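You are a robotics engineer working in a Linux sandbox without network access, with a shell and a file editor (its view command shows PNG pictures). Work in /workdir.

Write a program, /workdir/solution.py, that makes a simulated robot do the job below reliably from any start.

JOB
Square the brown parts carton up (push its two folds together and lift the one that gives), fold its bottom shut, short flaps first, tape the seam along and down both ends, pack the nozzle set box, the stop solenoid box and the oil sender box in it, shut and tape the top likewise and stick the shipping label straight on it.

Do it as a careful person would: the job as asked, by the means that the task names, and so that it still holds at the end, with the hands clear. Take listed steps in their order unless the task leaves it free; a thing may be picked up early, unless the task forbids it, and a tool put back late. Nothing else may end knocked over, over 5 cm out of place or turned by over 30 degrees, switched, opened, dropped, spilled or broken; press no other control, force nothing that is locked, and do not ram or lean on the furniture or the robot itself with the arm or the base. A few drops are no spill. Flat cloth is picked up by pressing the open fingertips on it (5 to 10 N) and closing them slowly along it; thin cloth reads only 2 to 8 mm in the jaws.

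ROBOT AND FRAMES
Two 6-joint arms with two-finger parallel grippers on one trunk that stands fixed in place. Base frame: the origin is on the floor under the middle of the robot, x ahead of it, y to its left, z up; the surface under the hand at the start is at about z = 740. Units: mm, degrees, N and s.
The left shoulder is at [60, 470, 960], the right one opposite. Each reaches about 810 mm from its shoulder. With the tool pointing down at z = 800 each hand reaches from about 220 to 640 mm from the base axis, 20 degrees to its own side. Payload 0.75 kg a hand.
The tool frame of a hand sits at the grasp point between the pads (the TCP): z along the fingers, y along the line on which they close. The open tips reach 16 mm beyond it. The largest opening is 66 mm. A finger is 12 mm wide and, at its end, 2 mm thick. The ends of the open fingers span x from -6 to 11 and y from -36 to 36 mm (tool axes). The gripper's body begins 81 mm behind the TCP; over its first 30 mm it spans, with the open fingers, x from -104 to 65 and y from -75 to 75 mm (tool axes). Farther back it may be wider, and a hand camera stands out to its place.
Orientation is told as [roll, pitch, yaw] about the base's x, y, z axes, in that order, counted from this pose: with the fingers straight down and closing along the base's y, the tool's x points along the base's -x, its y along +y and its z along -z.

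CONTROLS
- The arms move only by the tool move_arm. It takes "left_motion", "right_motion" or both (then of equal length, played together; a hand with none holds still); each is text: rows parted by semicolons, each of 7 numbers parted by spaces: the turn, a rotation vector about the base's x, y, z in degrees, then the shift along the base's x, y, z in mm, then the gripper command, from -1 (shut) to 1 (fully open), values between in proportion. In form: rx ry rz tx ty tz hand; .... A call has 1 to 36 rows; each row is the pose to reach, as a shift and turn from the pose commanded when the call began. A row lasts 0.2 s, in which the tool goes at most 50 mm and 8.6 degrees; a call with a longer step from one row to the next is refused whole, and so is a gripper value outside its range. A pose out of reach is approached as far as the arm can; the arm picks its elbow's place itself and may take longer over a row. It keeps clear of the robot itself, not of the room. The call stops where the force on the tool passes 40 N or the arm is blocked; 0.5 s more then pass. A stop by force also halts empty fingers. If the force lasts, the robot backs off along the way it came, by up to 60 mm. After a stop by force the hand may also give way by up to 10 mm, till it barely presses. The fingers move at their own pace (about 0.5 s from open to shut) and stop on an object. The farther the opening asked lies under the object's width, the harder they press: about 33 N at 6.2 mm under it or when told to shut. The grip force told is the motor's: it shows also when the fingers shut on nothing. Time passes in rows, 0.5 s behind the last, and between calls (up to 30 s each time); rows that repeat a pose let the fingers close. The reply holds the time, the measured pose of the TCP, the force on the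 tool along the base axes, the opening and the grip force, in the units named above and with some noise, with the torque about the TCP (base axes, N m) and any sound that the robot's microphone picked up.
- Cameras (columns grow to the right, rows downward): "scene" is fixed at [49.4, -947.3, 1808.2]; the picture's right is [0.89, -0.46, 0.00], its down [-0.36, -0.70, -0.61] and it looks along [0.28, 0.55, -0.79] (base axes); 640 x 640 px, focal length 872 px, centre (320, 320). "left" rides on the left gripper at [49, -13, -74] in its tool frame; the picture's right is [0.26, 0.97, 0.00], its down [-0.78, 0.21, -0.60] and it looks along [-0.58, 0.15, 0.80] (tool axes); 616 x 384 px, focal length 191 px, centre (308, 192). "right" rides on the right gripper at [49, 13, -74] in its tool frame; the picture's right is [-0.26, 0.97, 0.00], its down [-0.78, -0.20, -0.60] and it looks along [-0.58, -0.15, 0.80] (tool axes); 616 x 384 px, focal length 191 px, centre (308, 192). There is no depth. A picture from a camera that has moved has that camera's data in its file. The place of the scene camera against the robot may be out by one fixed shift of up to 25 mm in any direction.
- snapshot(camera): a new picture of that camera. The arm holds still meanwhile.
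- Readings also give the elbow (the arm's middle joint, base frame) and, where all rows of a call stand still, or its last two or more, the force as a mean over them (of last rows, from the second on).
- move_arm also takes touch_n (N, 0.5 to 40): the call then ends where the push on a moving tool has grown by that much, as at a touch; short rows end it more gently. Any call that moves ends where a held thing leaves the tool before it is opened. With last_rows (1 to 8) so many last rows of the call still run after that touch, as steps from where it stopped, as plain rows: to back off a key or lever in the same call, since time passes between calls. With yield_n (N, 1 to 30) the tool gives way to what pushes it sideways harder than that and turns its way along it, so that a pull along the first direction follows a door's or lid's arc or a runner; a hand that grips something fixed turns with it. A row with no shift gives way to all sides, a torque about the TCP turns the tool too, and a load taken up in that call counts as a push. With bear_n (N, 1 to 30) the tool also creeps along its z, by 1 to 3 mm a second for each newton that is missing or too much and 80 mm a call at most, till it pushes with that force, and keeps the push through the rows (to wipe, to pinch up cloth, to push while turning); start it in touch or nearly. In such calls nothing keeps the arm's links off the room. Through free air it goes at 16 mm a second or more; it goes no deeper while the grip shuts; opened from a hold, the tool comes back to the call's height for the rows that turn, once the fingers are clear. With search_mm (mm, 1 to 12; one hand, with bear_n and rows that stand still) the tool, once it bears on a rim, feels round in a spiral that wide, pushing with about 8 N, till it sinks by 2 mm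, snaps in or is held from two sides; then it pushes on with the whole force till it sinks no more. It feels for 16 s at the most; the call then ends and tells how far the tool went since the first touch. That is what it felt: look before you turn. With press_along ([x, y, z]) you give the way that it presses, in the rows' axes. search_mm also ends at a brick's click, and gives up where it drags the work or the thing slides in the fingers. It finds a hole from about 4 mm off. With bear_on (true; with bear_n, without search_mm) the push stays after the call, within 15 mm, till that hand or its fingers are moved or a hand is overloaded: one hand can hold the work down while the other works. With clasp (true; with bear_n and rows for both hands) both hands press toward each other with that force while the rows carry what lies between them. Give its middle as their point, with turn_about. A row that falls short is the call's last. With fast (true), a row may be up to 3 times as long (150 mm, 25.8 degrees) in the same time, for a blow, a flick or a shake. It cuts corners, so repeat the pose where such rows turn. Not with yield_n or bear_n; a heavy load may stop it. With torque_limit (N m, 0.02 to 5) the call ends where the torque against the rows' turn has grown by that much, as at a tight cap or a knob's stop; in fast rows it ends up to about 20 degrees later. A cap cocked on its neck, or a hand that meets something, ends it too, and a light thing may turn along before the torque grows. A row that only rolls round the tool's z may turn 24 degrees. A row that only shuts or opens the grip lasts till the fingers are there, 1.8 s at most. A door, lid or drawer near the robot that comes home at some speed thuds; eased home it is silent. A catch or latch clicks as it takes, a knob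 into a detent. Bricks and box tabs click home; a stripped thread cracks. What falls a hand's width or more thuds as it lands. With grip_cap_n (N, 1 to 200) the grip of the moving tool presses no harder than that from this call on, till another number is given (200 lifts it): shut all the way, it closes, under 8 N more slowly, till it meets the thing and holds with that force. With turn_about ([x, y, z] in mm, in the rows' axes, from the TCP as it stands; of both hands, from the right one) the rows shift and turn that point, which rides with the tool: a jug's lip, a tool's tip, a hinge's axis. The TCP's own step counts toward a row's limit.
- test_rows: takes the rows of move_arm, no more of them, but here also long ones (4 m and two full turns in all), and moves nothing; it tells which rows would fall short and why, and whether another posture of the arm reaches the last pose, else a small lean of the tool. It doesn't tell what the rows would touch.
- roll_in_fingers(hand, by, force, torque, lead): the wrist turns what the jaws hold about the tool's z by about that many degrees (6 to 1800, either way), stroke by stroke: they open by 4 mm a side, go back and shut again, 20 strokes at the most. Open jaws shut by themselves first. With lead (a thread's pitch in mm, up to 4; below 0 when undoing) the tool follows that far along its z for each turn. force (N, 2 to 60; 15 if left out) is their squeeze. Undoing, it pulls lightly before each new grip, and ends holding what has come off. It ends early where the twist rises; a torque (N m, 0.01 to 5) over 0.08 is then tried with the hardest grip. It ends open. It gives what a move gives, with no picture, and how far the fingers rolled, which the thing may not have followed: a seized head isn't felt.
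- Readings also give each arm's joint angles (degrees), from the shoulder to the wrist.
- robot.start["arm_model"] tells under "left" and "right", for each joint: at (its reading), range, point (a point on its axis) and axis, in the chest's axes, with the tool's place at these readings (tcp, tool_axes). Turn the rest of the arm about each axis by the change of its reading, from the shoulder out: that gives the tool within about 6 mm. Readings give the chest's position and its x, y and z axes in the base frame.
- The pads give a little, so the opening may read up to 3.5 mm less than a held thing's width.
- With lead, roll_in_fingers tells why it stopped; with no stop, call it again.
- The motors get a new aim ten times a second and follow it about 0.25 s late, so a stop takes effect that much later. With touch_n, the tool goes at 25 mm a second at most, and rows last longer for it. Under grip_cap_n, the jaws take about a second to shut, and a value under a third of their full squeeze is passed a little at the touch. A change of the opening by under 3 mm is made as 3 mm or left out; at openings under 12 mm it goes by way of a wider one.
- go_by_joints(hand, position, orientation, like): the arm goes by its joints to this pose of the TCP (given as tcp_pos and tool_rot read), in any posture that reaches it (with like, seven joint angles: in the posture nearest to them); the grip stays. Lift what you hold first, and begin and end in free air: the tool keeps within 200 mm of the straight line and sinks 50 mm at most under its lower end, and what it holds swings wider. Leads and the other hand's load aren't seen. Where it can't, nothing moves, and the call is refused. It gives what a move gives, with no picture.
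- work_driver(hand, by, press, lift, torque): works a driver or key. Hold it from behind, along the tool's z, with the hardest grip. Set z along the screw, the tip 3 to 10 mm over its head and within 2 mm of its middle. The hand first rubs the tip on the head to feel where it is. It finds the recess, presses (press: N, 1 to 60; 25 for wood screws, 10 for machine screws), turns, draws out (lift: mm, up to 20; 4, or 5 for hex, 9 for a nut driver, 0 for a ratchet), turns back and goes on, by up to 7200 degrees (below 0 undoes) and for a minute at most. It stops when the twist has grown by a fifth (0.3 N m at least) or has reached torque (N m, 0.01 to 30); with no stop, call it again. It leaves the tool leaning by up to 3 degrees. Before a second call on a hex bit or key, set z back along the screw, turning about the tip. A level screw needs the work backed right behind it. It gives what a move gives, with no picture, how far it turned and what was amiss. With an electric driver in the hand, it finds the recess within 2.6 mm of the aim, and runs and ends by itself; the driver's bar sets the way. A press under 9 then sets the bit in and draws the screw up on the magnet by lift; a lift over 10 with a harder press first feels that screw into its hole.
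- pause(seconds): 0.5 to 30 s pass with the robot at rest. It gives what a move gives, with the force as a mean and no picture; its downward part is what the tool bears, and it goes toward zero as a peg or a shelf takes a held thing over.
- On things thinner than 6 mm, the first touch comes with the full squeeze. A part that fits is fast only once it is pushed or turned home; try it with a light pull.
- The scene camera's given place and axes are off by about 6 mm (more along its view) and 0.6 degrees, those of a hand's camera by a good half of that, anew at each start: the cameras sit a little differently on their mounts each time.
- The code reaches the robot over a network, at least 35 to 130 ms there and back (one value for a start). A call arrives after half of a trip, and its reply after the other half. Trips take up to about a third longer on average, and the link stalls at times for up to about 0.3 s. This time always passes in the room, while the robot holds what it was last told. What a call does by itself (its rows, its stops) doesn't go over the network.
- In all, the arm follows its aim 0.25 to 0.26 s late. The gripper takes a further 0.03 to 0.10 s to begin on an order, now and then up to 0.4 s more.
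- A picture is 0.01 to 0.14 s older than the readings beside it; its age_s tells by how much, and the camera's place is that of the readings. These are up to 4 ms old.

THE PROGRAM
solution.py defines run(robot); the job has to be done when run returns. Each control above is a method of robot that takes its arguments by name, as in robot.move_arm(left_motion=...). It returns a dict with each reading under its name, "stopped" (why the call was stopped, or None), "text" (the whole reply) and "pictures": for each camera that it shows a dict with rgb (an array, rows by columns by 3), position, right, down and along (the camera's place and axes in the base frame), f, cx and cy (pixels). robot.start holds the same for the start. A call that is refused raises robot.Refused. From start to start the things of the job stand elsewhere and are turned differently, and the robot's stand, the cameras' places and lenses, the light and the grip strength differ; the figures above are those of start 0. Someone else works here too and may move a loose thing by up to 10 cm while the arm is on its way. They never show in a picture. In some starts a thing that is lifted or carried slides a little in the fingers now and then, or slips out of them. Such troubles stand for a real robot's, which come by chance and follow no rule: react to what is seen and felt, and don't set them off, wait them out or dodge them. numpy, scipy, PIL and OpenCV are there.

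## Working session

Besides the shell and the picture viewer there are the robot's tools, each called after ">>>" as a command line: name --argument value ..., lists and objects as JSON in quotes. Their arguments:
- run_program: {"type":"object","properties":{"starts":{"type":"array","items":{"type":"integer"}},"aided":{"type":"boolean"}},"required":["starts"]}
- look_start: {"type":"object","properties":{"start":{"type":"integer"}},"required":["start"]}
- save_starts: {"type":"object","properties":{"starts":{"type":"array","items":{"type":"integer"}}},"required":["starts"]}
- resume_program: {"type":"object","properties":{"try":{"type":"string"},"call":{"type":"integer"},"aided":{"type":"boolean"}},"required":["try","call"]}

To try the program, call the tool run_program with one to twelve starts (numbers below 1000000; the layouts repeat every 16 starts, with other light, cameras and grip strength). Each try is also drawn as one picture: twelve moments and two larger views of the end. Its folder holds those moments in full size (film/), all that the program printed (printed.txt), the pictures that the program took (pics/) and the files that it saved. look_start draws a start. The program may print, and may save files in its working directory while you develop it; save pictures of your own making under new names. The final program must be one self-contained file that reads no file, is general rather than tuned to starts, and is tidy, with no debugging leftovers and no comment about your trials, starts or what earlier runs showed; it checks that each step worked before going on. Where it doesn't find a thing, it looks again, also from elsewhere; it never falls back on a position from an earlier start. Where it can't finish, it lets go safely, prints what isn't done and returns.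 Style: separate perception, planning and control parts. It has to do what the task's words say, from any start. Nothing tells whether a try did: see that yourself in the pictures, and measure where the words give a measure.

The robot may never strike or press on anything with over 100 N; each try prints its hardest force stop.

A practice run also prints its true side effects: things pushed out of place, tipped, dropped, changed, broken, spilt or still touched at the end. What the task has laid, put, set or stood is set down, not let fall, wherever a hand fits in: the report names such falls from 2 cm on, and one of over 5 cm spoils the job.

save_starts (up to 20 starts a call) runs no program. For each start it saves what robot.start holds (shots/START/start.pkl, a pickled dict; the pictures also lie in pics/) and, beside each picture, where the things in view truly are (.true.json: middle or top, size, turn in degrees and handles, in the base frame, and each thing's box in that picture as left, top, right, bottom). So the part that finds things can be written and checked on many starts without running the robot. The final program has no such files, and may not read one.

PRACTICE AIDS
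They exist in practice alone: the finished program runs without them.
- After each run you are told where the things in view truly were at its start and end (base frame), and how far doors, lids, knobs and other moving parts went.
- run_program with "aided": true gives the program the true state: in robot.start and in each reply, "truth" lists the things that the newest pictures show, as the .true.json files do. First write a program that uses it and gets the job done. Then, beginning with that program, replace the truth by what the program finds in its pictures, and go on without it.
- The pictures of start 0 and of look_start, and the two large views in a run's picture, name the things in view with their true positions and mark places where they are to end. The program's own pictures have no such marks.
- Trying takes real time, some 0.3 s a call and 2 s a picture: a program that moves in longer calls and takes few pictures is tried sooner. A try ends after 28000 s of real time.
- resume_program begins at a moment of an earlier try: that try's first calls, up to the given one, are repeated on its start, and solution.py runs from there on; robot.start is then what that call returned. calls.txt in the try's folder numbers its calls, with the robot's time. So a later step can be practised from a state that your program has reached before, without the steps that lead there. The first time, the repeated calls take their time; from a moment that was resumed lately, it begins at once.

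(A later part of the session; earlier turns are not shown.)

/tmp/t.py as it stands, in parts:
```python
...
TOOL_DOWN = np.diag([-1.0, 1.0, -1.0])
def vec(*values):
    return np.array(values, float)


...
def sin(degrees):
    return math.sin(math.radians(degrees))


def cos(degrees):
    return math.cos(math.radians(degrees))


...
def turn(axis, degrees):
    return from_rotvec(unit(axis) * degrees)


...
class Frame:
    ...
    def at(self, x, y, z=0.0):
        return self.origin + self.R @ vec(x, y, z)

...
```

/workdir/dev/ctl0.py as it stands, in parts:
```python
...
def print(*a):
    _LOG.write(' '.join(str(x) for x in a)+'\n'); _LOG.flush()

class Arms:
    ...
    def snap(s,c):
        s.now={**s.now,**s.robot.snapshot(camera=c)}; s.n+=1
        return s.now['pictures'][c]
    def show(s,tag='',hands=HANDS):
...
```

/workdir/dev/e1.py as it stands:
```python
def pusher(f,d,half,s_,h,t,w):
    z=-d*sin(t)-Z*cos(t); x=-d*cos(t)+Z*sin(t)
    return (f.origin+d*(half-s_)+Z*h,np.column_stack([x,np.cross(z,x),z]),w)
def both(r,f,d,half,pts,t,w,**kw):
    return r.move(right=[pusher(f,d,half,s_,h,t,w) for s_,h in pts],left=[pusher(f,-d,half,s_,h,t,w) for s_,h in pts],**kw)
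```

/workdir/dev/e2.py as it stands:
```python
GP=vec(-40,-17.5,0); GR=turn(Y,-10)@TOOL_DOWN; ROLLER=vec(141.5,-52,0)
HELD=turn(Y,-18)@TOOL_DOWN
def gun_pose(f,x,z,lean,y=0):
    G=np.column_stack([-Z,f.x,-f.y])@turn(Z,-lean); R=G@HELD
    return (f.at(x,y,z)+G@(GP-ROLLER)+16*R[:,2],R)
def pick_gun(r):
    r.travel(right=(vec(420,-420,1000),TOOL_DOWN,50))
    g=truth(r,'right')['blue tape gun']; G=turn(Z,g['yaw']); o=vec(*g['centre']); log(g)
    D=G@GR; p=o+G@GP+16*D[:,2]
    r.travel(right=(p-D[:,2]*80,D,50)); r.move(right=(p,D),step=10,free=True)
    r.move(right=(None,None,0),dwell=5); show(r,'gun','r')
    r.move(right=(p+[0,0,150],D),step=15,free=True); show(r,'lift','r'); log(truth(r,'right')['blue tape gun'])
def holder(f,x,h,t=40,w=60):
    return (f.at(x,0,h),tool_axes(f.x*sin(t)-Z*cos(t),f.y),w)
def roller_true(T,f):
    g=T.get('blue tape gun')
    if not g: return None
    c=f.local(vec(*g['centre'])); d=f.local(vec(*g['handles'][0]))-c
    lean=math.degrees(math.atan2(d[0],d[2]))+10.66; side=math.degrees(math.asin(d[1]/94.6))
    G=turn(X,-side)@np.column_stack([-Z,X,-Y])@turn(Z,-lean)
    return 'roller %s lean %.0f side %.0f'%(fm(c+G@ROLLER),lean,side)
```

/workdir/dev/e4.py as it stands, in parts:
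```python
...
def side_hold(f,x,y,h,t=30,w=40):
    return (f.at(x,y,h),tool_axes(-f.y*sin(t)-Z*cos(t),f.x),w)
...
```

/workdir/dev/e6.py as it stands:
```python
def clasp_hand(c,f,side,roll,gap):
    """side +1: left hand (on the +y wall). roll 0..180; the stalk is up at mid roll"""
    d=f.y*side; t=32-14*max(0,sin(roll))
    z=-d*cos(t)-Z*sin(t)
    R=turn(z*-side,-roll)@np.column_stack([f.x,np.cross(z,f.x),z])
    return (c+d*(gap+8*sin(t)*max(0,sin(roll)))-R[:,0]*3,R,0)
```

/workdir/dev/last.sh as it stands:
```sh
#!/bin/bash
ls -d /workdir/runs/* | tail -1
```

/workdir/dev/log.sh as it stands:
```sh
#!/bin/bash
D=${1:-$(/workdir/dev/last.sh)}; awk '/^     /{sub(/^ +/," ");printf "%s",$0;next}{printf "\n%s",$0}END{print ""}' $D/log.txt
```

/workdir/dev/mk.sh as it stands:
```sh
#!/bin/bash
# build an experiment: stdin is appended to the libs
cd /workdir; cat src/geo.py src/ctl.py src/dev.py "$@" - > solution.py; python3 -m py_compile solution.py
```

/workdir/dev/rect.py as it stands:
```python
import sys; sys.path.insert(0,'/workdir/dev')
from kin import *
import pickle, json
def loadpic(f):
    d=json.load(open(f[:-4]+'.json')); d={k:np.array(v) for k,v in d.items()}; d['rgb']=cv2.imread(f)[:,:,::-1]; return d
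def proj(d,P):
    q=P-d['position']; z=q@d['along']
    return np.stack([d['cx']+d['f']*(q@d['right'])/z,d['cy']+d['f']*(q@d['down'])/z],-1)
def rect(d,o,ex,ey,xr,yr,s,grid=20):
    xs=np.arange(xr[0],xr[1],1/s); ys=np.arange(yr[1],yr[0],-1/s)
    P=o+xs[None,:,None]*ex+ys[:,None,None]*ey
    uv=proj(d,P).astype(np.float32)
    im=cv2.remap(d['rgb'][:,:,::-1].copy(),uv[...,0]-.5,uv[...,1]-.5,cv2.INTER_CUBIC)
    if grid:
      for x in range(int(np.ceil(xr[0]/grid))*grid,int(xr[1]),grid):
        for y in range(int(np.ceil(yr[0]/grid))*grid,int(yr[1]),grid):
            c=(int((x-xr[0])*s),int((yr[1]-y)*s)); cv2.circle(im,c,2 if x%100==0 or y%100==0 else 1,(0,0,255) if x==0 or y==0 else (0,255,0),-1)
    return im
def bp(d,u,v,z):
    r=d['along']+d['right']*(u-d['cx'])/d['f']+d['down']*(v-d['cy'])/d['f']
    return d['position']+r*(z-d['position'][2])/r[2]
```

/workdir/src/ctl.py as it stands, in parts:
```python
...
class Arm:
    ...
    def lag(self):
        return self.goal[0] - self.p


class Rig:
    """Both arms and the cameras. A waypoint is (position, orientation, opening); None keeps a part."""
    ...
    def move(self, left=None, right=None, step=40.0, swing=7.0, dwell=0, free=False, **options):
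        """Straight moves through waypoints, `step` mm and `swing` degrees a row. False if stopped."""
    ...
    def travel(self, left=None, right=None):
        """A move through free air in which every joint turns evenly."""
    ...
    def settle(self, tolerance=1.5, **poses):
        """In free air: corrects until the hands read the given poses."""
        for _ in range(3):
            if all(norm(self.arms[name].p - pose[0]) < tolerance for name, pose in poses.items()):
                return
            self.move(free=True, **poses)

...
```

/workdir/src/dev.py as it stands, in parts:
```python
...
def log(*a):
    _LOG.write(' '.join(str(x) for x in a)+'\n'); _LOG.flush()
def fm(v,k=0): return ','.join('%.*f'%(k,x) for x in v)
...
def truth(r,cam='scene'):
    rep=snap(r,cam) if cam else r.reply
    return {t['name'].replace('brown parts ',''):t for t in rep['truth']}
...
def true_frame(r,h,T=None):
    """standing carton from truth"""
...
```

>>> resume_program --try "056_start2" --call 365 --aided true

```text
start 2: the program ran to its end; ended at 538 s after 51 calls; force stops 0; side effects: none; picture: runs/063_start2/film.png
truly, at the start (base frame, mm): brown parts carton middle [390.0, -63.0, 742.0], turned -94.0 degrees; nozzle set box middle [224.0, 260.0, 756.0], turned 66.0 degrees; brown parts carton inside top [346.0, -60.0, 813.0], turned -94.0 degrees; stop solenoid box middle [317.0, 104.0, 762.0], turned -113.0 degrees; oil sender box middle [335.0, 281.0, 760.0], turned -20.0 degrees; shipping label middle [449.0, 228.0, 815.0], turned -58.0 degrees; label feeder middle [477.0, 245.0, 777.0], turned -58.0 degrees; brown parts carton left bottom flap middle [310.0, -28.0, 748.0], turned to 0.0 degrees (shut 90.0, open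 0.0); brown parts carton front bottom flap middle [304.0, -57.0, 742.0], turned to 0.0 degrees (shut 90.0, open 0.0); brown parts carton back bottom flap middle [294.0, -197.0, 751.0], turned to 0.0 degrees (shut 90.0, open 0.0); brown parts carton left wall middle [393.0, -33.0, 748.0], turned to 2.0 degrees (shut 90.0, open 0.0); brown parts carton back wall middle [381.0, -203.0, 751.0], turned to 178.0 degrees (shut 90.0, open 0.0); brown parts carton left top flap middle [475.0, -39.0, 748.0], turned to 0.0 degrees (shut 90.0, open 0.0); brown parts carton front top flap middle [477.0, -70.0, 742.0], turned to 0.0 degrees (shut 90.0, open 0.0); brown parts carton back top flap middle [467.0, -209.0, 751.0], turned to 0.0 degrees (shut 90.0, open 0.0)
truly, at the end (base frame, mm): brown parts carton middle [376.0, -5.0, 861.0], turned 171.0 degrees; nozzle set box middle [224.0, 260.0, 756.0], turned 66.0 degrees; brown parts carton inside top [365.0, -76.0, 906.0], turned 171.0 degrees; stop solenoid box middle [315.0, 127.0, 762.0], turned -112.0 degrees; oil sender box middle [335.0, 281.0, 760.0], turned -20.0 degrees; shipping label middle [449.0, 228.0, 815.0], turned -58.0 degrees; brown parts carton front bottom flap middle [370.0, -41.0, 912.0], turned to 90.2 degrees (shut 90.0, open 0.0); brown parts carton back bottom flap middle [355.0, -111.0, 912.0], turned to 90.2 degrees (shut 90.0, open 0.0); brown parts carton back wall middle [350.0, -147.0, 861.0], turned to 91.6 degrees (shut 90.0, open 0.0); brown parts carton right bottom flap middle [297.0, -67.0, 905.0], turned to 94.8 degrees (shut 90.0, open 0.0); brown parts carton left bottom flap middle [429.0, -86.0, 906.0], turned to 94.1 degrees (shut 90.0, open 0.0); brown parts carton right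 wall middle [262.0, -60.0, 861.0], turned to 88.4 degrees (shut 90.0, open 0.0); brown parts carton left wall middle [464.0, -92.0, 861.0], turned to 88.4 degrees (shut 90.0, open 0.0); brown parts carton front top flap middle [376.0, -5.0, 775.0], turned to 0.1 degrees (shut 90.0, open 0.0); brown parts carton back top flap middle [350.0, -147.0, 775.0], turned to -0.4 degrees (shut 90.0, open 0.0); brown parts carton right top flap middle [262.0, -60.0, 779.0], turned to -0.0 degrees (shut 90.0, open 0.0)
truly, parts that move: brown parts carton left bottom flap turns from 90 (shut) to 0 (open) degrees: 0 at the start, 0 to 94.6 on the way, 94.1 at the end; brown parts carton front bottom flap turns from 90 (shut) to 0 (open) degrees: 0 at the start, 0 to 90.3 on the way, 90.2 at the end; brown parts carton back bottom flap turns from 90 (shut) to 0 (open) degrees: 0 at the start, 0 to 90.4 on the way, 90.2 at the end; brown parts carton left wall turns from 90 (shut) to 0 (open) degrees: 2 at the start, 2 to 88.4 on the way, 88.4 at the end; brown parts carton back wall turns from 90 (shut) to 0 (open) degrees: 178 at the start, 91.6 to 178 on the way, 91.6 at the end; brown parts carton left top flap turns from 90 (shut) to 0 (open) degrees: 0 at the start, 0 to 0 on the way, -0 at the end; brown parts carton front top flap turns from 90 (shut) to 0 (open) degrees: 0 at the start, 0 to 3.8 on the way, 0.1 at the end; brown parts carton back top flap turns from 90 (shut) to 0 (open) degrees: 0 at the start, -0.4 to 0 on the way, -0.4 at the end
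```

```bash
cd /workdir; dev/log.sh
```

```text
[356. -76. 740.] -6.0
(125, 0, 64) -14,-12,3 -6,11,5 front 1,-6,-1 back 1,2,1 rot 0 side 0
(175, 0, 64) -13,-12,10 -4,10,3 front 2,-6,-0 back 4,3,1 rot 0 side 3
(175, 15, 64) -14,-13,9 -3,9,5 front 2,-5,-1 back 4,3,4 rot 0 side 3
(175, 25, 64) -15,-13,8 -3,9,6 front 3,-6,-1 back 5,3,5 rot -0 side 3
(175, 35, 64) -16,-13,8 -4,8,6 front 3,-6,-0 back 4,4,6 rot -0 side 3
(175, 45, 64) -17,-14,7 -4,8,5 front 3,-6,-1 back 4,5,7 rot -0 side 3
(175, 60, 64) -17,-14,7 -4,8,6 front 2,-6,-1 back 3,5,9 rot -0 side 3
(175, 75, 64) -17,-14,6 -2,7,5 front 2,-6,-1 back 3,5,8 rot -0 side 3
(125, 0, 64) -15,-14,4 -5,8,5 front 1,-5,0 back 3,2,1 rot 0 side 0
[359. -75. 740.] -7.0
(125, 0, 64) -12,-11,3 -4,12,6 front 0,-6,-1 back -1,2,2 rot 0 side 0
(175, 0, 64) -13,-11,9 -1,10,5 front 1,-5,-0 back 0,3,3 rot -0 side 3
(175, 15, 64) -14,-12,6 -1,10,5 front -3,-7,1 back 0,2,2 rot -13 side 2
(175, 25, 64) -13,-12,6 -2,10,5 front -4,-7,0 back -0,2,2 rot -13 side 2
(175, 35, 64) -15,-12,7 -2,10,4 front -3,-10,-45 back 1,0,-44 rot 0 side 2
(175, 45, 64) -15,-13,6 -2,10,4 front -4,-10,-46 back 1,0,-44 rot 0 side 2
(175, 60, 64) -14,-13,7 -3,10,4 front -5,-10,-45 back 2,1,-46 rot -0 side 2
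(175, 75, 64) -14,-13,7 -3,10,3 front -6,-10,-45 back 2,1,-47 rot -0 side 2
(125, 0, 64) -14,-12,0 -1,10,5 front -0,-5,-4 back 4,2,1 rot 0 side 0
```

```bash
cd /workdir; dev/mk.sh dev/e1.py dev/e2.py dev/e4.py dev/e6.py <<'EOF'
def hand(c,f,side,roll,t,gap):
    d=f.y*side
    z=-d*cos(t)-Z*sin(t)
    R=turn(z*-side,-roll)@np.column_stack([f.x,np.cross(z,f.x),z])
    return (c+d*(gap+8*sin(t)*max(0,sin(roll)))-R[:,0]*3,R,0)
def run(robot):
    r=Rig(robot); r.right.opening=60; r.left.opening=60
    r.travel(right=(vec(400,-350,1050),TOOL_DOWN,60)); first=1
    for ro,t in ((0,32),(30,25),(60,25),(90,25),(90,10),(0,15),(0,42)):
        f=true_frame(r,740)
        def C(z,g): return dict(left=hand(f.at(0,0,z),f,1,ro,t,g),right=hand(f.at(0,0,z),f,-1,ro,t,g))
        if first: r.travel(**C(250,110)); first=0
        r.move(**C(155,100),free=True); r.settle(**C(155,90))
        r.move(**C(155,64),step=4); o=[]
        for z in (155,148,141,134,127):
            r.move(**C(z,64),step=4); o.append('%.0f/%.0f'%(r.left.lag()[2],r.right.lag()[2]))
        log(ro,t,*o,fm(r.left.force),fm(r.right.force))
        r.move(**C(135,100),free=True,step=8)
EOF
```

```text
(no output)
```

>>> resume_program --try "056_start2" --call 365 --aided true

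```text
start 2: the program ran to its end; ended at 590 s after 84 calls; force stops 6, the hardest at 42 N; side effects: none; picture: runs/064_start2/film.png
truly, at the start (base frame, mm): brown parts carton middle [390.0, -63.0, 742.0], turned -94.0 degrees; nozzle set box middle [224.0, 260.0, 756.0], turned 66.0 degrees; brown parts carton inside top [346.0, -60.0, 813.0], turned -94.0 degrees; stop solenoid box middle [317.0, 104.0, 762.0], turned -113.0 degrees; oil sender box middle [335.0, 281.0, 760.0], turned -20.0 degrees; shipping label middle [449.0, 228.0, 815.0], turned -58.0 degrees; label feeder middle [477.0, 245.0, 777.0], turned -58.0 degrees; brown parts carton left bottom flap middle [310.0, -28.0, 748.0], turned to 0.0 degrees (shut 90.0, open 0.0); brown parts carton front bottom flap middle [304.0, -57.0, 742.0], turned to 0.0 degrees (shut 90.0, open 0.0); brown parts carton back bottom flap middle [294.0, -197.0, 751.0], turned to 0.0 degrees (shut 90.0, open 0.0); brown parts carton left wall middle [393.0, -33.0, 748.0], turned to 2.0 degrees (shut 90.0, open 0.0); brown parts carton back wall middle [381.0, -203.0, 751.0], turned to 178.0 degrees (shut 90.0, open 0.0); brown parts carton left top flap middle [475.0, -39.0, 748.0], turned to 0.0 degrees (shut 90.0, open 0.0); brown parts carton front top flap middle [477.0, -70.0, 742.0], turned to 0.0 degrees (shut 90.0, open 0.0); brown parts carton back top flap middle [467.0, -209.0, 751.0], turned to 0.0 degrees (shut 90.0, open 0.0)
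truly, at the end (base frame, mm): brown parts carton middle [422.0, -7.0, 861.0], turned 170.0 degrees; nozzle set box middle [224.0, 260.0, 756.0], turned 66.0 degrees; brown parts carton inside top [409.0, -78.0, 906.0], turned 170.0 degrees; stop solenoid box middle [315.0, 127.0, 762.0], turned -112.0 degrees; oil sender box middle [335.0, 281.0, 760.0], turned -20.0 degrees; shipping label middle [449.0, 228.0, 815.0], turned -58.0 degrees; brown parts carton back wall middle [392.0, -148.0, 861.0], turned to 91.7 degrees (shut 90.0, open 0.0); brown parts carton back bottom flap middle [399.0, -113.0, 912.0], turned to 90.0 degrees (shut 90.0, open 0.0); brown parts carton front bottom flap middle [416.0, -42.0, 912.0], turned to 90.1 degrees (shut 90.0, open 0.0); brown parts carton right bottom flap middle [342.0, -66.0, 905.0], turned to 94.9 degrees (shut 90.0, open 0.0); brown parts carton front top flap middle [422.0, -7.0, 775.0], turned to -0.1 degrees (shut 90.0, open 0.0); brown parts carton back top flap middle [392.0, -148.0, 775.0], turned to 0.4 degrees (shut 90.0, open 0.0); brown parts carton left bottom flap middle [473.0, -88.0, 905.0], turned to 94.4 degrees (shut 90.0, open 0.0); brown parts carton right wall middle [307.0, -59.0, 861.0], turned to 88.3 degrees (shut 90.0, open 0.0); brown parts carton left wall middle [507.0, -96.0, 861.0], turned to 88.3 degrees (shut 90.0, open 0.0); brown parts carton right top flap middle [307.0, -59.0, 779.0], turned to -0.0 degrees (shut 90.0, open 0.0)
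truly, parts that move: brown parts carton left bottom flap turns from 90 (shut) to 0 (open) degrees: 0 at the start, 0 to 94.6 on the way, 94.4 at the end; brown parts carton front bottom flap turns from 90 (shut) to 0 (open) degrees: 0 at the start, 0 to 90.3 on the way, 90.1 at the end; brown parts carton back bottom flap turns from 90 (shut) to 0 (open) degrees: 0 at the start, 0 to 90.4 on the way, 90 at the end; brown parts carton left wall turns from 90 (shut) to 0 (open) degrees: 2 at the start, 2 to 88.4 on the way, 88.3 at the end; brown parts carton back wall turns from 90 (shut) to 0 (open) degrees: 178 at the start, 91.6 to 178 on the way, 91.7 at the end; brown parts carton left top flap turns from 90 (shut) to 0 (open) degrees: 0 at the start, 0 to 0 on the way, -0 at the end; brown parts carton front top flap turns from 90 (shut) to 0 (open) degrees: 0 at the start, -0.1 to 3.9 on the way, -0.1 at the end; brown parts carton back top flap turns from 90 (shut) to 0 (open) degrees: 0 at the start, 0 to 0.4 on the way, 0.4 at the end
```

```bash
cd /workdir; dev/log.sh
```

```text
0 32 2/3 2/0 4/2 6/3 5/0 3,14,4 -1,-14,5
30 25 7/5 7/4 7/2 7/4 11/5 -1,18,1 -1,-17,3
60 25 4/4 3/3 4/2 4/4 5/4 1,14,1 -0,-13,2
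90 25 5/8 5/6 6/6 6/6 4/6 2,14,1 -1,-15,2
  STOP#57 stopped in row 2 (right hand): the force on the tool passed its limit  []
  STOP#58 stopped in row 9 (right hand): the force on the tool passed its limit  []
  STOP#59 stopped in row 11 (left hand): the force on the tool passed its limit  []
90 10 -3/-1 -10/-8 0/0 0/0 0/0 3,0,-1 0,-1,0
  STOP#70 stopped in row 2 (right hand): the force on the tool passed its limit  []
  STOP#71 stopped in row 9 (right hand): the force on the tool passed its limit  []
0 15 1/-1 -2/-7 -4/-13 0/0 0/0 -0,0,-1 1,1,-1
  IKWARN#73 left [ 37.  32.  86.  57.  51. 175.] 124
  IKWARN#74 left [ 38.  33.  84.  57.  51. 176.] 119
  IKWARN#75 left [ 38.  33.  84.  57.  51. 176.] 119
  IKWARN#76 left [ 38.  33.  84.  57.  51. 176.] 119
  STOP#77 None ['left hand out of reach, approached as far as the arm can: row 1 (row 1: joint 6 at its end (1 is at the shoulder); short by 9.0 mm and 0.0 degrees)']
  IKWARN#77 left [ 39.  34.  84.  57.  50. 176.] 118
  STOP#78 None ['left hand out of reach, approached as far as the arm can: row 3 (row 3: joint 6 at its end (1 is at the shoulder); short by 5.0 mm and 1.0 degrees)']
  IKWARN#78 left [ 40.  34.  83.  57.  50. 176.] 114
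  STOP#79 None ['left hand out of reach, approached as far as the arm can: row 3 (row 3: joint 6 at its end (1 is at the shoulder); short by 6.0 mm and 1.0 degrees)']
  IKWARN#79 left [ 39.  34.  82.  57.  49. 176.] 112
  STOP#80 None ['left hand out of reach, approached as far as the arm can: row 4 (row 4: joint 6 at its end (1 is at the shoulder); short by 4.0 mm and 1.0 degrees)']
  IKWARN#80 left [ 39.  34.  82.  57.  49. 176.] 110
  STOP#81 stopped in row 5 (left hand): the force on the tool passed its limit a []
  IKWARN#81 left [ 39.  35.  81.  57.  48. 176.] 109
  IKWARN#82 left [ 41.  38.  81.  58.  48. 176.] 109
0 42 0/0 0/0 0/0 -23/-15 -30/-21 -4,29,16 -9,-25,21
  IKWARN#83 left [ 40.  37.  82.  59.  48. 175.] 113
```

```bash
cd /workdir; dev/mk.sh dev/e1.py dev/e2.py dev/e4.py dev/e6.py <<'EOF'
def hand(c,f,side,roll,t,gap,w):
    d=f.y*side
    z=-d*cos(t)-Z*sin(t)
    R=turn(z*-side,-roll)@np.column_stack([f.x,np.cross(z,f.x),z])
    return (c+d*(gap+8*sin(t)*max(0,sin(roll)))-R[:,0]*3,R,w)
def run(robot):
    r=Rig(robot); r.right.opening=60; r.left.opening=60
    r.travel(right=(vec(400,-350,1050),TOOL_DOWN,60)); first=1
    for ro,t,w in ((180,20,0),(180,10,0),(180,0,0),(180,0,20),(180,10,20),(150,10,0),(180,30,0)):
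        f=true_frame(r,740)
        def C(z,g): return dict(left=hand(f.at(0,0,z),f,1,ro,t,g,w),right=hand(f.at(0,0,z),f,-1,ro,t,g,w))
        if first: r.travel(**C(250,110)); first=0
        r.move(**C(155,100),free=True); r.settle(**C(155,90))
        r.move(**C(155,64),step=4); o=[]
        for z in (155,148,141,134):
            r.move(**C(z,64),step=4); o.append('%.0f/%.0f'%(r.left.lag()[2],r.right.lag()[2]))
        log(ro,t,w,*o,fm(r.left.force),fm(r.right.force))
        r.move(**C(150,100),free=True,step=8)
EOF
```

```text
(no output)
```

>>> resume_program --try "056_start2" --call 365 --aided true

```text
start 2: the program ran to its end; ended at 568 s after 75 calls; force stops 5, the hardest at 42 N; side effects: none; picture: runs/065_start2/film.png
truly, at the start (base frame, mm): brown parts carton middle [390.0, -63.0, 742.0], turned -94.0 degrees; nozzle set box middle [224.0, 260.0, 756.0], turned 66.0 degrees; brown parts carton inside top [346.0, -60.0, 813.0], turned -94.0 degrees; stop solenoid box middle [317.0, 104.0, 762.0], turned -113.0 degrees; oil sender box middle [335.0, 281.0, 760.0], turned -20.0 degrees; shipping label middle [449.0, 228.0, 815.0], turned -58.0 degrees; label feeder middle [477.0, 245.0, 777.0], turned -58.0 degrees; brown parts carton left bottom flap middle [310.0, -28.0, 748.0], turned to 0.0 degrees (shut 90.0, open 0.0); brown parts carton front bottom flap middle [304.0, -57.0, 742.0], turned to 0.0 degrees (shut 90.0, open 0.0); brown parts carton back bottom flap middle [294.0, -197.0, 751.0], turned to 0.0 degrees (shut 90.0, open 0.0); brown parts carton left wall middle [393.0, -33.0, 748.0], turned to 2.0 degrees (shut 90.0, open 0.0); brown parts carton back wall middle [381.0, -203.0, 751.0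], turned to 178.0 degrees (shut 90.0, open 0.0); brown parts carton left top flap middle [475.0, -39.0, 748.0], turned to 0.0 degrees (shut 90.0, open 0.0); brown parts carton front top flap middle [477.0, -70.0, 742.0], turned to 0.0 degrees (shut 90.0, open 0.0); brown parts carton back top flap middle [467.0, -209.0, 751.0], turned to 0.0 degrees (shut 90.0, open 0.0)
truly, at the end (base frame, mm): brown parts carton middle [458.0, -13.0, 861.0], turned 168.0 degrees; nozzle set box middle [224.0, 260.0, 756.0], turned 66.0 degrees; brown parts carton inside top [443.0, -83.0, 906.0], turned 168.0 degrees; stop solenoid box middle [315.0, 127.0, 762.0], turned -112.0 degrees; oil sender box middle [335.0, 281.0, 760.0], turned -20.0 degrees; shipping label middle [449.0, 228.0, 815.0], turned -58.0 degrees; brown parts carton back wall middle [424.0, -152.0, 861.0], turned to 91.7 degrees (shut 90.0, open 0.0); brown parts carton front bottom flap middle [451.0, -48.0, 912.0], turned to 90.2 degrees (shut 90.0, open 0.0); brown parts carton back bottom flap middle [431.0, -117.0, 912.0], turned to 90.1 degrees (shut 90.0, open 0.0); brown parts carton front top flap middle [458.0, -13.0, 775.0], turned to 0.7 degrees (shut 90.0, open 0.0); brown parts carton right bottom flap middle [376.0, -69.0, 905.0], turned to 95.0 degrees (shut 90.0, open 0.0); brown parts carton back top flap middle [424.0, -152.0, 775.0], turned to -0.2 degrees (shut 90.0, open 0.0); brown parts carton left bottom flap middle [506.0, -96.0, 905.0], turned to 94.4 degrees (shut 90.0, open 0.0); brown parts carton right wall middle [342.0, -61.0, 861.0], turned to 88.3 degrees (shut 90.0, open 0.0); brown parts carton left wall middle [540.0, -105.0, 861.0], turned to 88.3 degrees (shut 90.0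, open 0.0); brown parts carton right top flap middle [342.0, -61.0, 779.0], turned to -0.0 degrees (shut 90.0, open 0.0)
truly, parts that move: brown parts carton left bottom flap turns from 90 (shut) to 0 (open) degrees: 0 at the start, 0 to 94.6 on the way, 94.4 at the end; brown parts carton front bottom flap turns from 90 (shut) to 0 (open) degrees: 0 at the start, 0 to 90.3 on the way, 90.2 at the end; brown parts carton back bottom flap turns from 90 (shut) to 0 (open) degrees: 0 at the start, 0 to 90.4 on the way, 90.1 at the end; brown parts carton left wall turns from 90 (shut) to 0 (open) degrees: 2 at the start, 2 to 88.4 on the way, 88.3 at the end; brown parts carton back wall turns from 90 (shut) to 0 (open) degrees: 178 at the start, 91.6 to 178 on the way, 91.7 at the end; brown parts carton left top flap turns from 90 (shut) to 0 (open) degrees: 0 at the start, 0 to 0 on the way, -0 at the end; brown parts carton front top flap turns from 90 (shut) to 0 (open) degrees: 0 at the start, 0 to 2.6 on the way, 0.7 at the end; brown parts carton back top flap turns from 90 (shut) to 0 (open) degrees: 0 at the start, -0.2 to 0 on the way, -0.2 at the end
```

```bash
cd /workdir; dev/log.sh
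```

```text
180 20 0 4/5 5/5 3/5 5/6 -3,22,2 -6,-21,3
  STOP#21 stopped in row 1 (right hand): the force on the tool passed its limit  []
  STOP#22 stopped in row 9 (left hand): the force on the tool passed its limit a []
180 10 0 -1/-0 -8/-7 0/0 0/0 1,1,0 -0,-2,1
  STOP#31 stopped in row 2 (right hand): the force on the tool passed its limit  []
180 0 0 -0/1 -7/-6 -14/-12 0/0 0,0,-0 2,1,-2
  STOP#41 stopped in row 2 (right hand): the force on the tool passed its limit  []
180 0 20 -1/-1 -7/-6 -14/-12 0/0 1,-0,-1 1,-0,-1
  STOP#52 stopped in row 2 (right hand): the force on the tool passed its limit  []
180 10 20 -1/0 -8/-6 -15/-12 0/0 -1,1,-1 -0,-1,-2
150 10 0 2/-0 -4/-7 -12/-14 -18/-21 -7,30,17 -13,-27,21
180 30 0 3/3 3/2 2/4 3/5 1,12,4 -3,-11,2
```

```bash
cd /workdir; cat > dev/e6.py <<'EOF'
def clasp_hand(c,f,side,roll,gap,t=5):
    d=f.y*side
    z=-d*cos(t)-Z*sin(t)
    R=turn(z*-side,-roll)@np.column_stack([f.x,np.cross(z,f.x),z])
    return (c+d*gap-R[:,0]*3,R,0)
EOF
dev/mk.sh dev/e1.py dev/e2.py dev/e4.py dev/e6.py <<'EOF'
def run(robot):
    r=Rig(robot); r.right.opening=60; r.left.opening=60
    r.travel(right=(vec(400,-350,1050),TOOL_DOWN,60))
    f=true_frame(r,915)
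    # drag the carton away from the green box
    r.travel(left=holder(f,0,40,t=5,w=0)[:1]+side_hold(f,0,0,40,25,0)[1:]); r.move(left=side_hold(f,0,0,-5,25,0),step=8)
    r.move(left=side_hold(f,0,-60,-5,25,0),step=10); r.move(left=side_hold(f,0,-60,50,25,0),free=True)
    f=true_frame(r,740); log(f.origin,f.yaw)
    def C(z,ro,g): return dict(left=clasp_hand(f.at(0,0,z),f,1,ro,g),right=clasp_hand(f.at(0,0,z),f,-1,ro,g))
    def path(pts,**k):
        P=[C(*p) for p in pts]; r.move(left=[p['left'] for p in P],right=[p['right'] for p in P],**k); T=truth(r)
        b=T['carton back wall']; ax=vec(*b['axis'])
        log(pts[-1],fm(r.left.lag()),fm(r.right.lag()),fm(r.left.force),fm(r.right.force),"front",fm(vec(*T['carton']['centre'])-r.left.p),'back',fm(vec(*b['centre'])-r.right.p),'rot %.0f side %.0f'%(math.degrees(math.atan2(ax@f.x,ax[2])),math.degrees(math.asin(ax@f.y))))
    r.travel(**C(250,0,100)); r.move(**C(90,0,90),free=True); r.settle(**C(90,0,88))
    path([(90,0,68)],step=4)
    path([(150,0,68)],step=20)
    for a in (0,45,90,135):
        path([(150+45*sin(a+7.5*k)**.5,a+7.5*k,68) for k in range(1,7)],swing=8)
    path([(100,180,68)],step=20)
    path([(84,180,68)],step=4)
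    path([(86,180,90)],step=8,free=True)
    path([(280,180,110)],free=True)
EOF
```

```text
(no output)
```

>>> resume_program --try "056_start2" --call 365 --aided true

```text
start 2: the program ran to its end; ended at 528 s after 33 calls; force stops 0; side effects: none; picture: runs/066_start2/film.png
truly, at the start (base frame, mm): brown parts carton middle [390.0, -63.0, 742.0], turned -94.0 degrees; nozzle set box middle [224.0, 260.0, 756.0], turned 66.0 degrees; brown parts carton inside top [346.0, -60.0, 813.0], turned -94.0 degrees; stop solenoid box middle [317.0, 104.0, 762.0], turned -113.0 degrees; oil sender box middle [335.0, 281.0, 760.0], turned -20.0 degrees; shipping label middle [449.0, 228.0, 815.0], turned -58.0 degrees; label feeder middle [477.0, 245.0, 777.0], turned -58.0 degrees; brown parts carton left bottom flap middle [310.0, -28.0, 748.0], turned to 0.0 degrees (shut 90.0, open 0.0); brown parts carton front bottom flap middle [304.0, -57.0, 742.0], turned to 0.0 degrees (shut 90.0, open 0.0); brown parts carton back bottom flap middle [294.0, -197.0, 751.0], turned to 0.0 degrees (shut 90.0, open 0.0); brown parts carton left wall middle [393.0, -33.0, 748.0], turned to 2.0 degrees (shut 90.0, open 0.0); brown parts carton back wall middle [381.0, -203.0, 751.0], turned to 178.0 degrees (shut 90.0, open 0.0); brown parts carton left top flap middle [475.0, -39.0, 748.0], turned to 0.0 degrees (shut 90.0, open 0.0); brown parts carton front top flap middle [477.0, -70.0, 742.0], turned to 0.0 degrees (shut 90.0, open 0.0); brown parts carton back top flap middle [467.0, -209.0, 751.0], turned to 0.0 degrees (shut 90.0, open 0.0)
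truly, at the end (base frame, mm): brown parts carton middle [345.0, -49.0, 792.0], turned -7.0 degrees; nozzle set box middle [224.0, 260.0, 756.0], turned 66.0 degrees; stop solenoid box middle [315.0, 127.0, 762.0], turned -112.0 degrees; oil sender box middle [335.0, 281.0, 760.0], turned -20.0 degrees; shipping label middle [449.0, 228.0, 815.0], turned -58.0 degrees; brown parts carton front top flap middle [345.0, -49.0, 879.0], turned to -1.1 degrees (shut 90.0, open 0.0); brown parts carton back top flap middle [332.0, -191.0, 879.0], turned to 1.4 degrees (shut 90.0, open 0.0); brown parts carton left top flap middle [238.0, -109.0, 875.0], turned to -0.0 degrees (shut 90.0, open 0.0); brown parts carton right top flap middle [440.0, -133.0, 875.0], turned to -0.0 degrees (shut 90.0, open 0.0); brown parts carton back wall middle [332.0, -192.0, 792.0], turned to 91.6 degrees (shut 90.0, open 0.0); brown parts carton left wall middle [238.0, -109.0, 792.0], turned to 88.4 degrees (shut 90.0, open 0.0); brown parts carton right wall middle [440.0, -133.0, 792.0], turned to 88.4 degrees (shut 90.0, open 0.0); brown parts carton front bottom flap middle [341.0, -85.0, 742.0], turned to 90.2 degrees (shut 90.0, open 0.0); brown parts carton back bottom flap middle [336.0, -157.0, 742.0], turned to 90.3 degrees (shut 90.0, open 0.0); brown parts carton left bottom flap middle [273.0, -112.0, 747.0], turned to 92.0 degrees (shut 90.0, open 0.0); brown parts carton right bottom flap middle [404.0, -129.0, 747.0], turned to 92.5 degrees (shut 90.0, open 0.0)
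truly, parts that move: brown parts carton left bottom flap turns from 90 (shut) to 0 (open) degrees: 0 at the start, 0 to 94.6 on the way, 92 at the end; brown parts carton front bottom flap turns from 90 (shut) to 0 (open) degrees: 0 at the start, 0 to 90.3 on the way, 90.2 at the end; brown parts carton back bottom flap turns from 90 (shut) to 0 (open) degrees: 0 at the start, 0 to 90.4 on the way, 90.3 at the end; brown parts carton left wall turns from 90 (shut) to 0 (open) degrees: 2 at the start, 2 to 88.4 on the way, 88.4 at the end; brown parts carton back wall turns from 90 (shut) to 0 (open) degrees: 178 at the start, 91.6 to 178 on the way, 91.6 at the end; brown parts carton left top flap turns from 90 (shut) to 0 (open) degrees: 0 at the start, 0 to 0 on the way, -0 at the end; brown parts carton front top flap turns from 90 (shut) to 0 (open) degrees: 0 at the start, -2.4 to 1.1 on the way, -1.1 at the end; brown parts carton back top flap turns from 90 (shut) to 0 (open) degrees: 0 at the start, 0 to 1.4 on the way, 1.4 at the end
```

```bash
cd /workdir; dev/log.sh
```

```text
  IKWARN#4 left [ 59.  62.  16.  15.  81. -36.] 1
  IKWARN#5 left [ 60.  62.  11.  14.  86. -35.] -14
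[ 348.  -123.5  740. ] -6.0
  IKWARN#7 left [ 60.  57.  17.  17.  85. -30.] 1
(90, 0, 68) -15,-9,-1 -9,8,-1 -5,24,8 -5,-22,4 front 2,-8,30 back 1,3,30 rot 0 side 0
(150, 0, 68) -14,-12,15 -5,5,1 5,11,-6 1,-14,-3 front 3,-5,30 back 3,6,30 rot 1 side 6
(187.84033868641717, 45.0, 68) -15,-13,12 0,5,1 6,12,-6 -1,-13,-2 front -28,-2,30 back -23,9,26 rot -45 side 4
(195.0, 90.0, 68) -19,-13,11 -4,5,-2 2,15,-5 -4,-14,-1 front -52,-3,8 back -38,8,4 rot -90 side 0
(187.84033868641717, 135.0, 68) -16,-14,6 -6,5,-1 -3,19,2 -6,-15,3 front -53,-7,-24 back -35,5,-21 rot -134 side -5
(150.00000049798692, 180.0, 68) -18,-13,4 -3,5,2 -2,16,2 -6,-15,3 front -32,-8,-48 back -13,2,-37 rot -179 side -5
(100, 180, 68) -20,-13,1 -4,4,-0 -1,18,4 -5,-16,4 front -32,-7,-47 back -14,2,-36 rot -180 side -5
(84, 180, 68) -22,-11,-15 -4,6,-4 -4,23,14 -8,-23,11 front -32,-4,-47 back -14,4,-36 rot 180 side 0
(86, 180, 90) 0,0,0 0,0,0 2,-3,-4 4,2,-5 front -15,-17,-32 back -9,19,-36 rot 180 side 0
(280, 180, 110) 0,0,0 0,0,0 -0,-0,-3 -1,-0,-4 front -17,-32,-229 back -6,44,-226 rot 180 side 0
```

```bash
cd /workdir; cat dev/layouts.py | head -30; python3 - <<'EOF'
import sys; sys.path.insert(0,'dev')
import json,glob,numpy as np,cv2
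def things(s):
    T={}
    for f in sorted(glob.glob(f'shots/{s}/pics/*.true.json')):
        for t in json.load(open(f))['things']: T[t['name']]=t
    return T
ims=[]
for s in range(16):
    T=things(s); im=np.full((400,480,3),255,np.uint8)
    P=lambda x,y:(int(200-y*0.4+0),int(380-x*0.45))
    def poly(c,sz,yaw,col):
        a=np.radians(yaw); u=np.array([np.cos(a),np.sin(a)]); v=np.array([-u[1],u[0]])
        pts=[np.array(c[:2])+u*i*sz[0]/2+v*j*sz[1]/2 for i,j in((1,1),(1,-1),(-1,-1),(-1,1))]
        cv2.polylines(im,[np.array([P(*p) for p in pts])],True,col,2)
    for x in range(100,800,100): cv2.line(im,P(x,450),P(x,-680),(225,225,225),1); cv2.putText(im,str(x),P(x,495),0,.35,(0,0,0))
    for y in range(-600,500,100): cv2.line(im,P(100,y),P(750,y),(225,225,225) if y else (150,150,150),1)
    for n,t in T.items():
        if n=='brown parts carton':
            a=np.radians(t['yaw']); u=np.array([np.cos(a),np.sin(a)]); poly(np.array(t['centre'][:2])+u*70,(347,241),t['yaw'],(60,110,170))
        elif 'carton' in n: pass
        elif 'size' in t and 'centre' in t:
            col={'nozzle set box':(0,200,220),'stop solenoid box':(0,160,0),'oil sender box':(0,90,255),'shipping label':(200,200,200),'label feeder':(0,0,0),'blue tape gun':(255,0,0)}.get(n,(200,0,200))
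            poly(t['centre'],t['size'],t['yaw'],col)
    cv2.putText(im,str(s),(5,20),0,.7,(0,0,255),2); ims.append(im[30:370])
    cv2.putText(ims[-1],str(s),(45,20),0,.7,(0,0,255),2)
cv2.imwrite('/tmp/m.png',np.vstack([np.hstack(ims[i:i+4]) for i in range(0,16,4)]))
print(sorted({n for s in range(16) for n in things(s) if 'carton' not in n}))
print([t for t in things(0).values() if 'gun' in t['name']])
EOF
```

```text
import sys; sys.path.insert(0,'/workdir/dev')
from rect import *
import glob
def things(s):
    T={}
    for f in sorted(glob.glob(f'/workdir/shots/{s}/pics/*.true.json')):
        for t in json.load(open(f))['things']: T[t['name'].replace('brown parts ','')]=t
    return T
if __name__=='__main__':
  tiles=[]
  for s in range(16):
    T=things(s); sc=.25; im=np.full((200,330,3),255,np.uint8)
    px=lambda p:(int((560-p[1])*sc),int((900-p[0])*sc))
    for x in range(200,900,100): cv2.line(im,px((x,600)),px((x,-800)),(225,225,225) if x!=400 else (160,160,160))
    for y in range(-700,600,100): cv2.line(im,px((100,y)),px((900,y)),(225,225,225) if y else (160,160,160))
    def box(c,yaw,x0,x1,y0,y1,col):
        R=turn(Z,yaw)[:2,:2]; P=[px(np.array(c[:2])+R@p) for p in [(x0,y0),(x1,y0),(x1,y1),(x0,y1)]]
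        cv2.polylines(im,[np.array(P)],True,col,1,cv2.LINE_AA)
    for n,t in T.items():
        if n=='carton': box(t['centre'],t['yaw'],-100,240,-120,120,(30,90,160)); box(t['centre'],t['yaw'],-100,100,-50,50,(30,90,160))
        elif 'size' in t and 'centre' in t:
            w,h=t['size'][:2]; col=(255,0,0) if 'gun' in n else (0,160,0) if 'box' in n else (0,0,255) if 'shipping' in n else (0,0,0)
            box(t['centre'],t['yaw'],-w/2,w/2,-h/2,h/2,col)
    cv2.putText(im,str(s),(3,14),0,.5,(0,0,0)); im[-1]=0; im[:,-1]=0; tiles.append(im)
    print(s,[n for n in T if 'carton' not in n and 'box' not in n])
  cv2.imwrite('/tmp/m.png',np.vstack([np.hstack(tiles[i:i+4]) for i in range(0,16,4)]))
['blue tape gun', 'label feeder', 'leaflet', 'nozzle set box', 'oil sender box', 'shipping label', 'stop solenoid box']
[{'name': 'blue tape gun', 'centre': [451.0, -584.0, 769.0], 'size': [307.0, 125.0, 58.0], 'yaw': -2.0, 'tilt': 0, 'foot_top_z': [740.0, 798.0], 'handles': [[357.0, -598.0, 769.0]], 'box': [365, 447, 595, 580]}]
```

View /tmp/m.png

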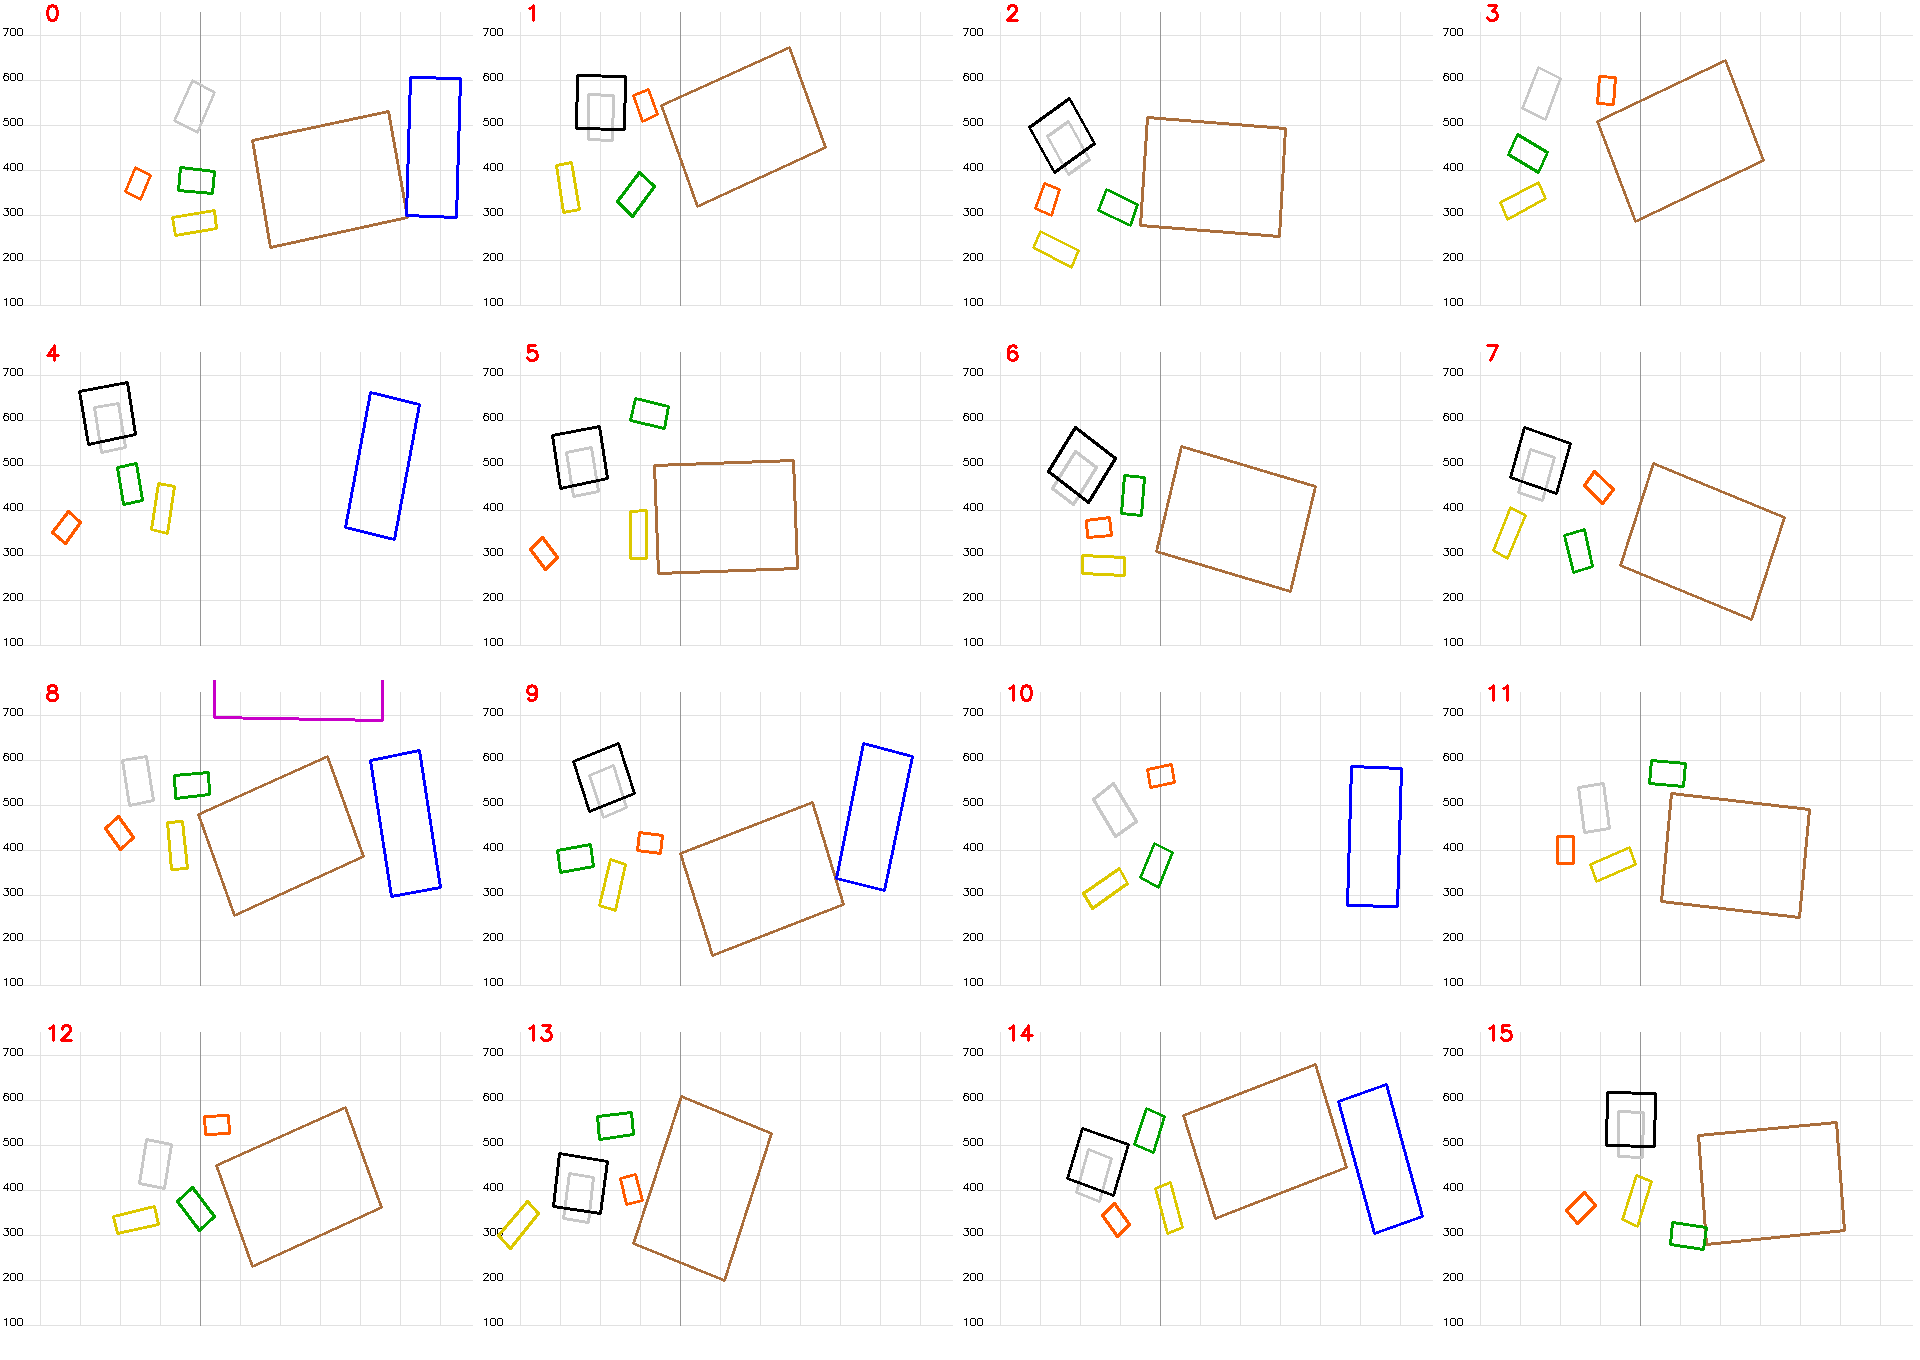

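```bash
cd /workdir; cat dev/rect.py; python3 - <<'EOF'
import sys; sys.path.insert(0,'dev')
import pickle,numpy as np,cv2
ims=[]
for s in range(16):
    st=pickle.load(open(f'shots/{s}/start.pkl','rb')); c=st['pictures']['scene']
    xs=np.arange(850,50,-3.); ys=np.arange(650,-800,-3.)
    P=np.stack(list(np.meshgrid(xs,ys,indexing='ij'))+[np.full((len(xs),len(ys)),740.)],-1)-np.array(c['position'])
    d=P@np.array(c['along']); u=c['cx']+c['f']*(P@np.array(c['right']))/d; v=c['cy']+c['f']*(P@np.array(c['down']))/d
    im=cv2.remap(np.asarray(c['rgb'])[...,::-1].copy(),u.astype('f4'),v.astype('f4'),cv2.INTER_LINEAR)
    for x in (200,400,600): cv2.line(im,(0,int((850-x)/3)),(8,int((850-x)/3)),(0,255,255),2)
    cv2.line(im,(0,int(650/3)),(im.shape[1],int(650/3)),(0,255,255),1)
    for y in (400,200,0): cv2.line(im,(int((650-y)/3),0),(int((650-y)/3),im.shape[0]),(0,255,255),1)
    cv2.putText(im,str(s),(12,20),0,.7,(0,0,255),2); ims.append(im)
cv2.imwrite('/tmp/m.png',np.vstack([np.hstack(ims[i:i+4]) for i in range(0,16,4)]))
EOF
```

```text
import sys; sys.path.insert(0,'/workdir/dev')
from kin import *
import pickle, json
def loadpic(f):
    d=json.load(open(f[:-4]+'.json')); d={k:np.array(v) for k,v in d.items()}; d['rgb']=cv2.imread(f)[:,:,::-1]; return d
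def proj(d,P):
    q=P-d['position']; z=q@d['along']
    return np.stack([d['cx']+d['f']*(q@d['right'])/z,d['cy']+d['f']*(q@d['down'])/z],-1)
def rect(d,o,ex,ey,xr,yr,s,grid=20):
    xs=np.arange(xr[0],xr[1],1/s); ys=np.arange(yr[1],yr[0],-1/s)
    P=o+xs[None,:,None]*ex+ys[:,None,None]*ey
    uv=proj(d,P).astype(np.float32)
    im=cv2.remap(d['rgb'][:,:,::-1].copy(),uv[...,0]-.5,uv[...,1]-.5,cv2.INTER_CUBIC)
    if grid:
      for x in range(int(np.ceil(xr[0]/grid))*grid,int(xr[1]),grid):
        for y in range(int(np.ceil(yr[0]/grid))*grid,int(yr[1]),grid):
            c=(int((x-xr[0])*s),int((yr[1]-y)*s)); cv2.circle(im,c,2 if x%100==0 or y%100==0 else 1,(0,0,255) if x==0 or y==0 else (0,255,0),-1)
    return im
def bp(d,u,v,z):
    r=d['along']+d['right']*(u-d['cx'])/d['f']+d['down']*(v-d['cy'])/d['f']
    return d['position']+r*(z-d['position'][2])/r[2]
```

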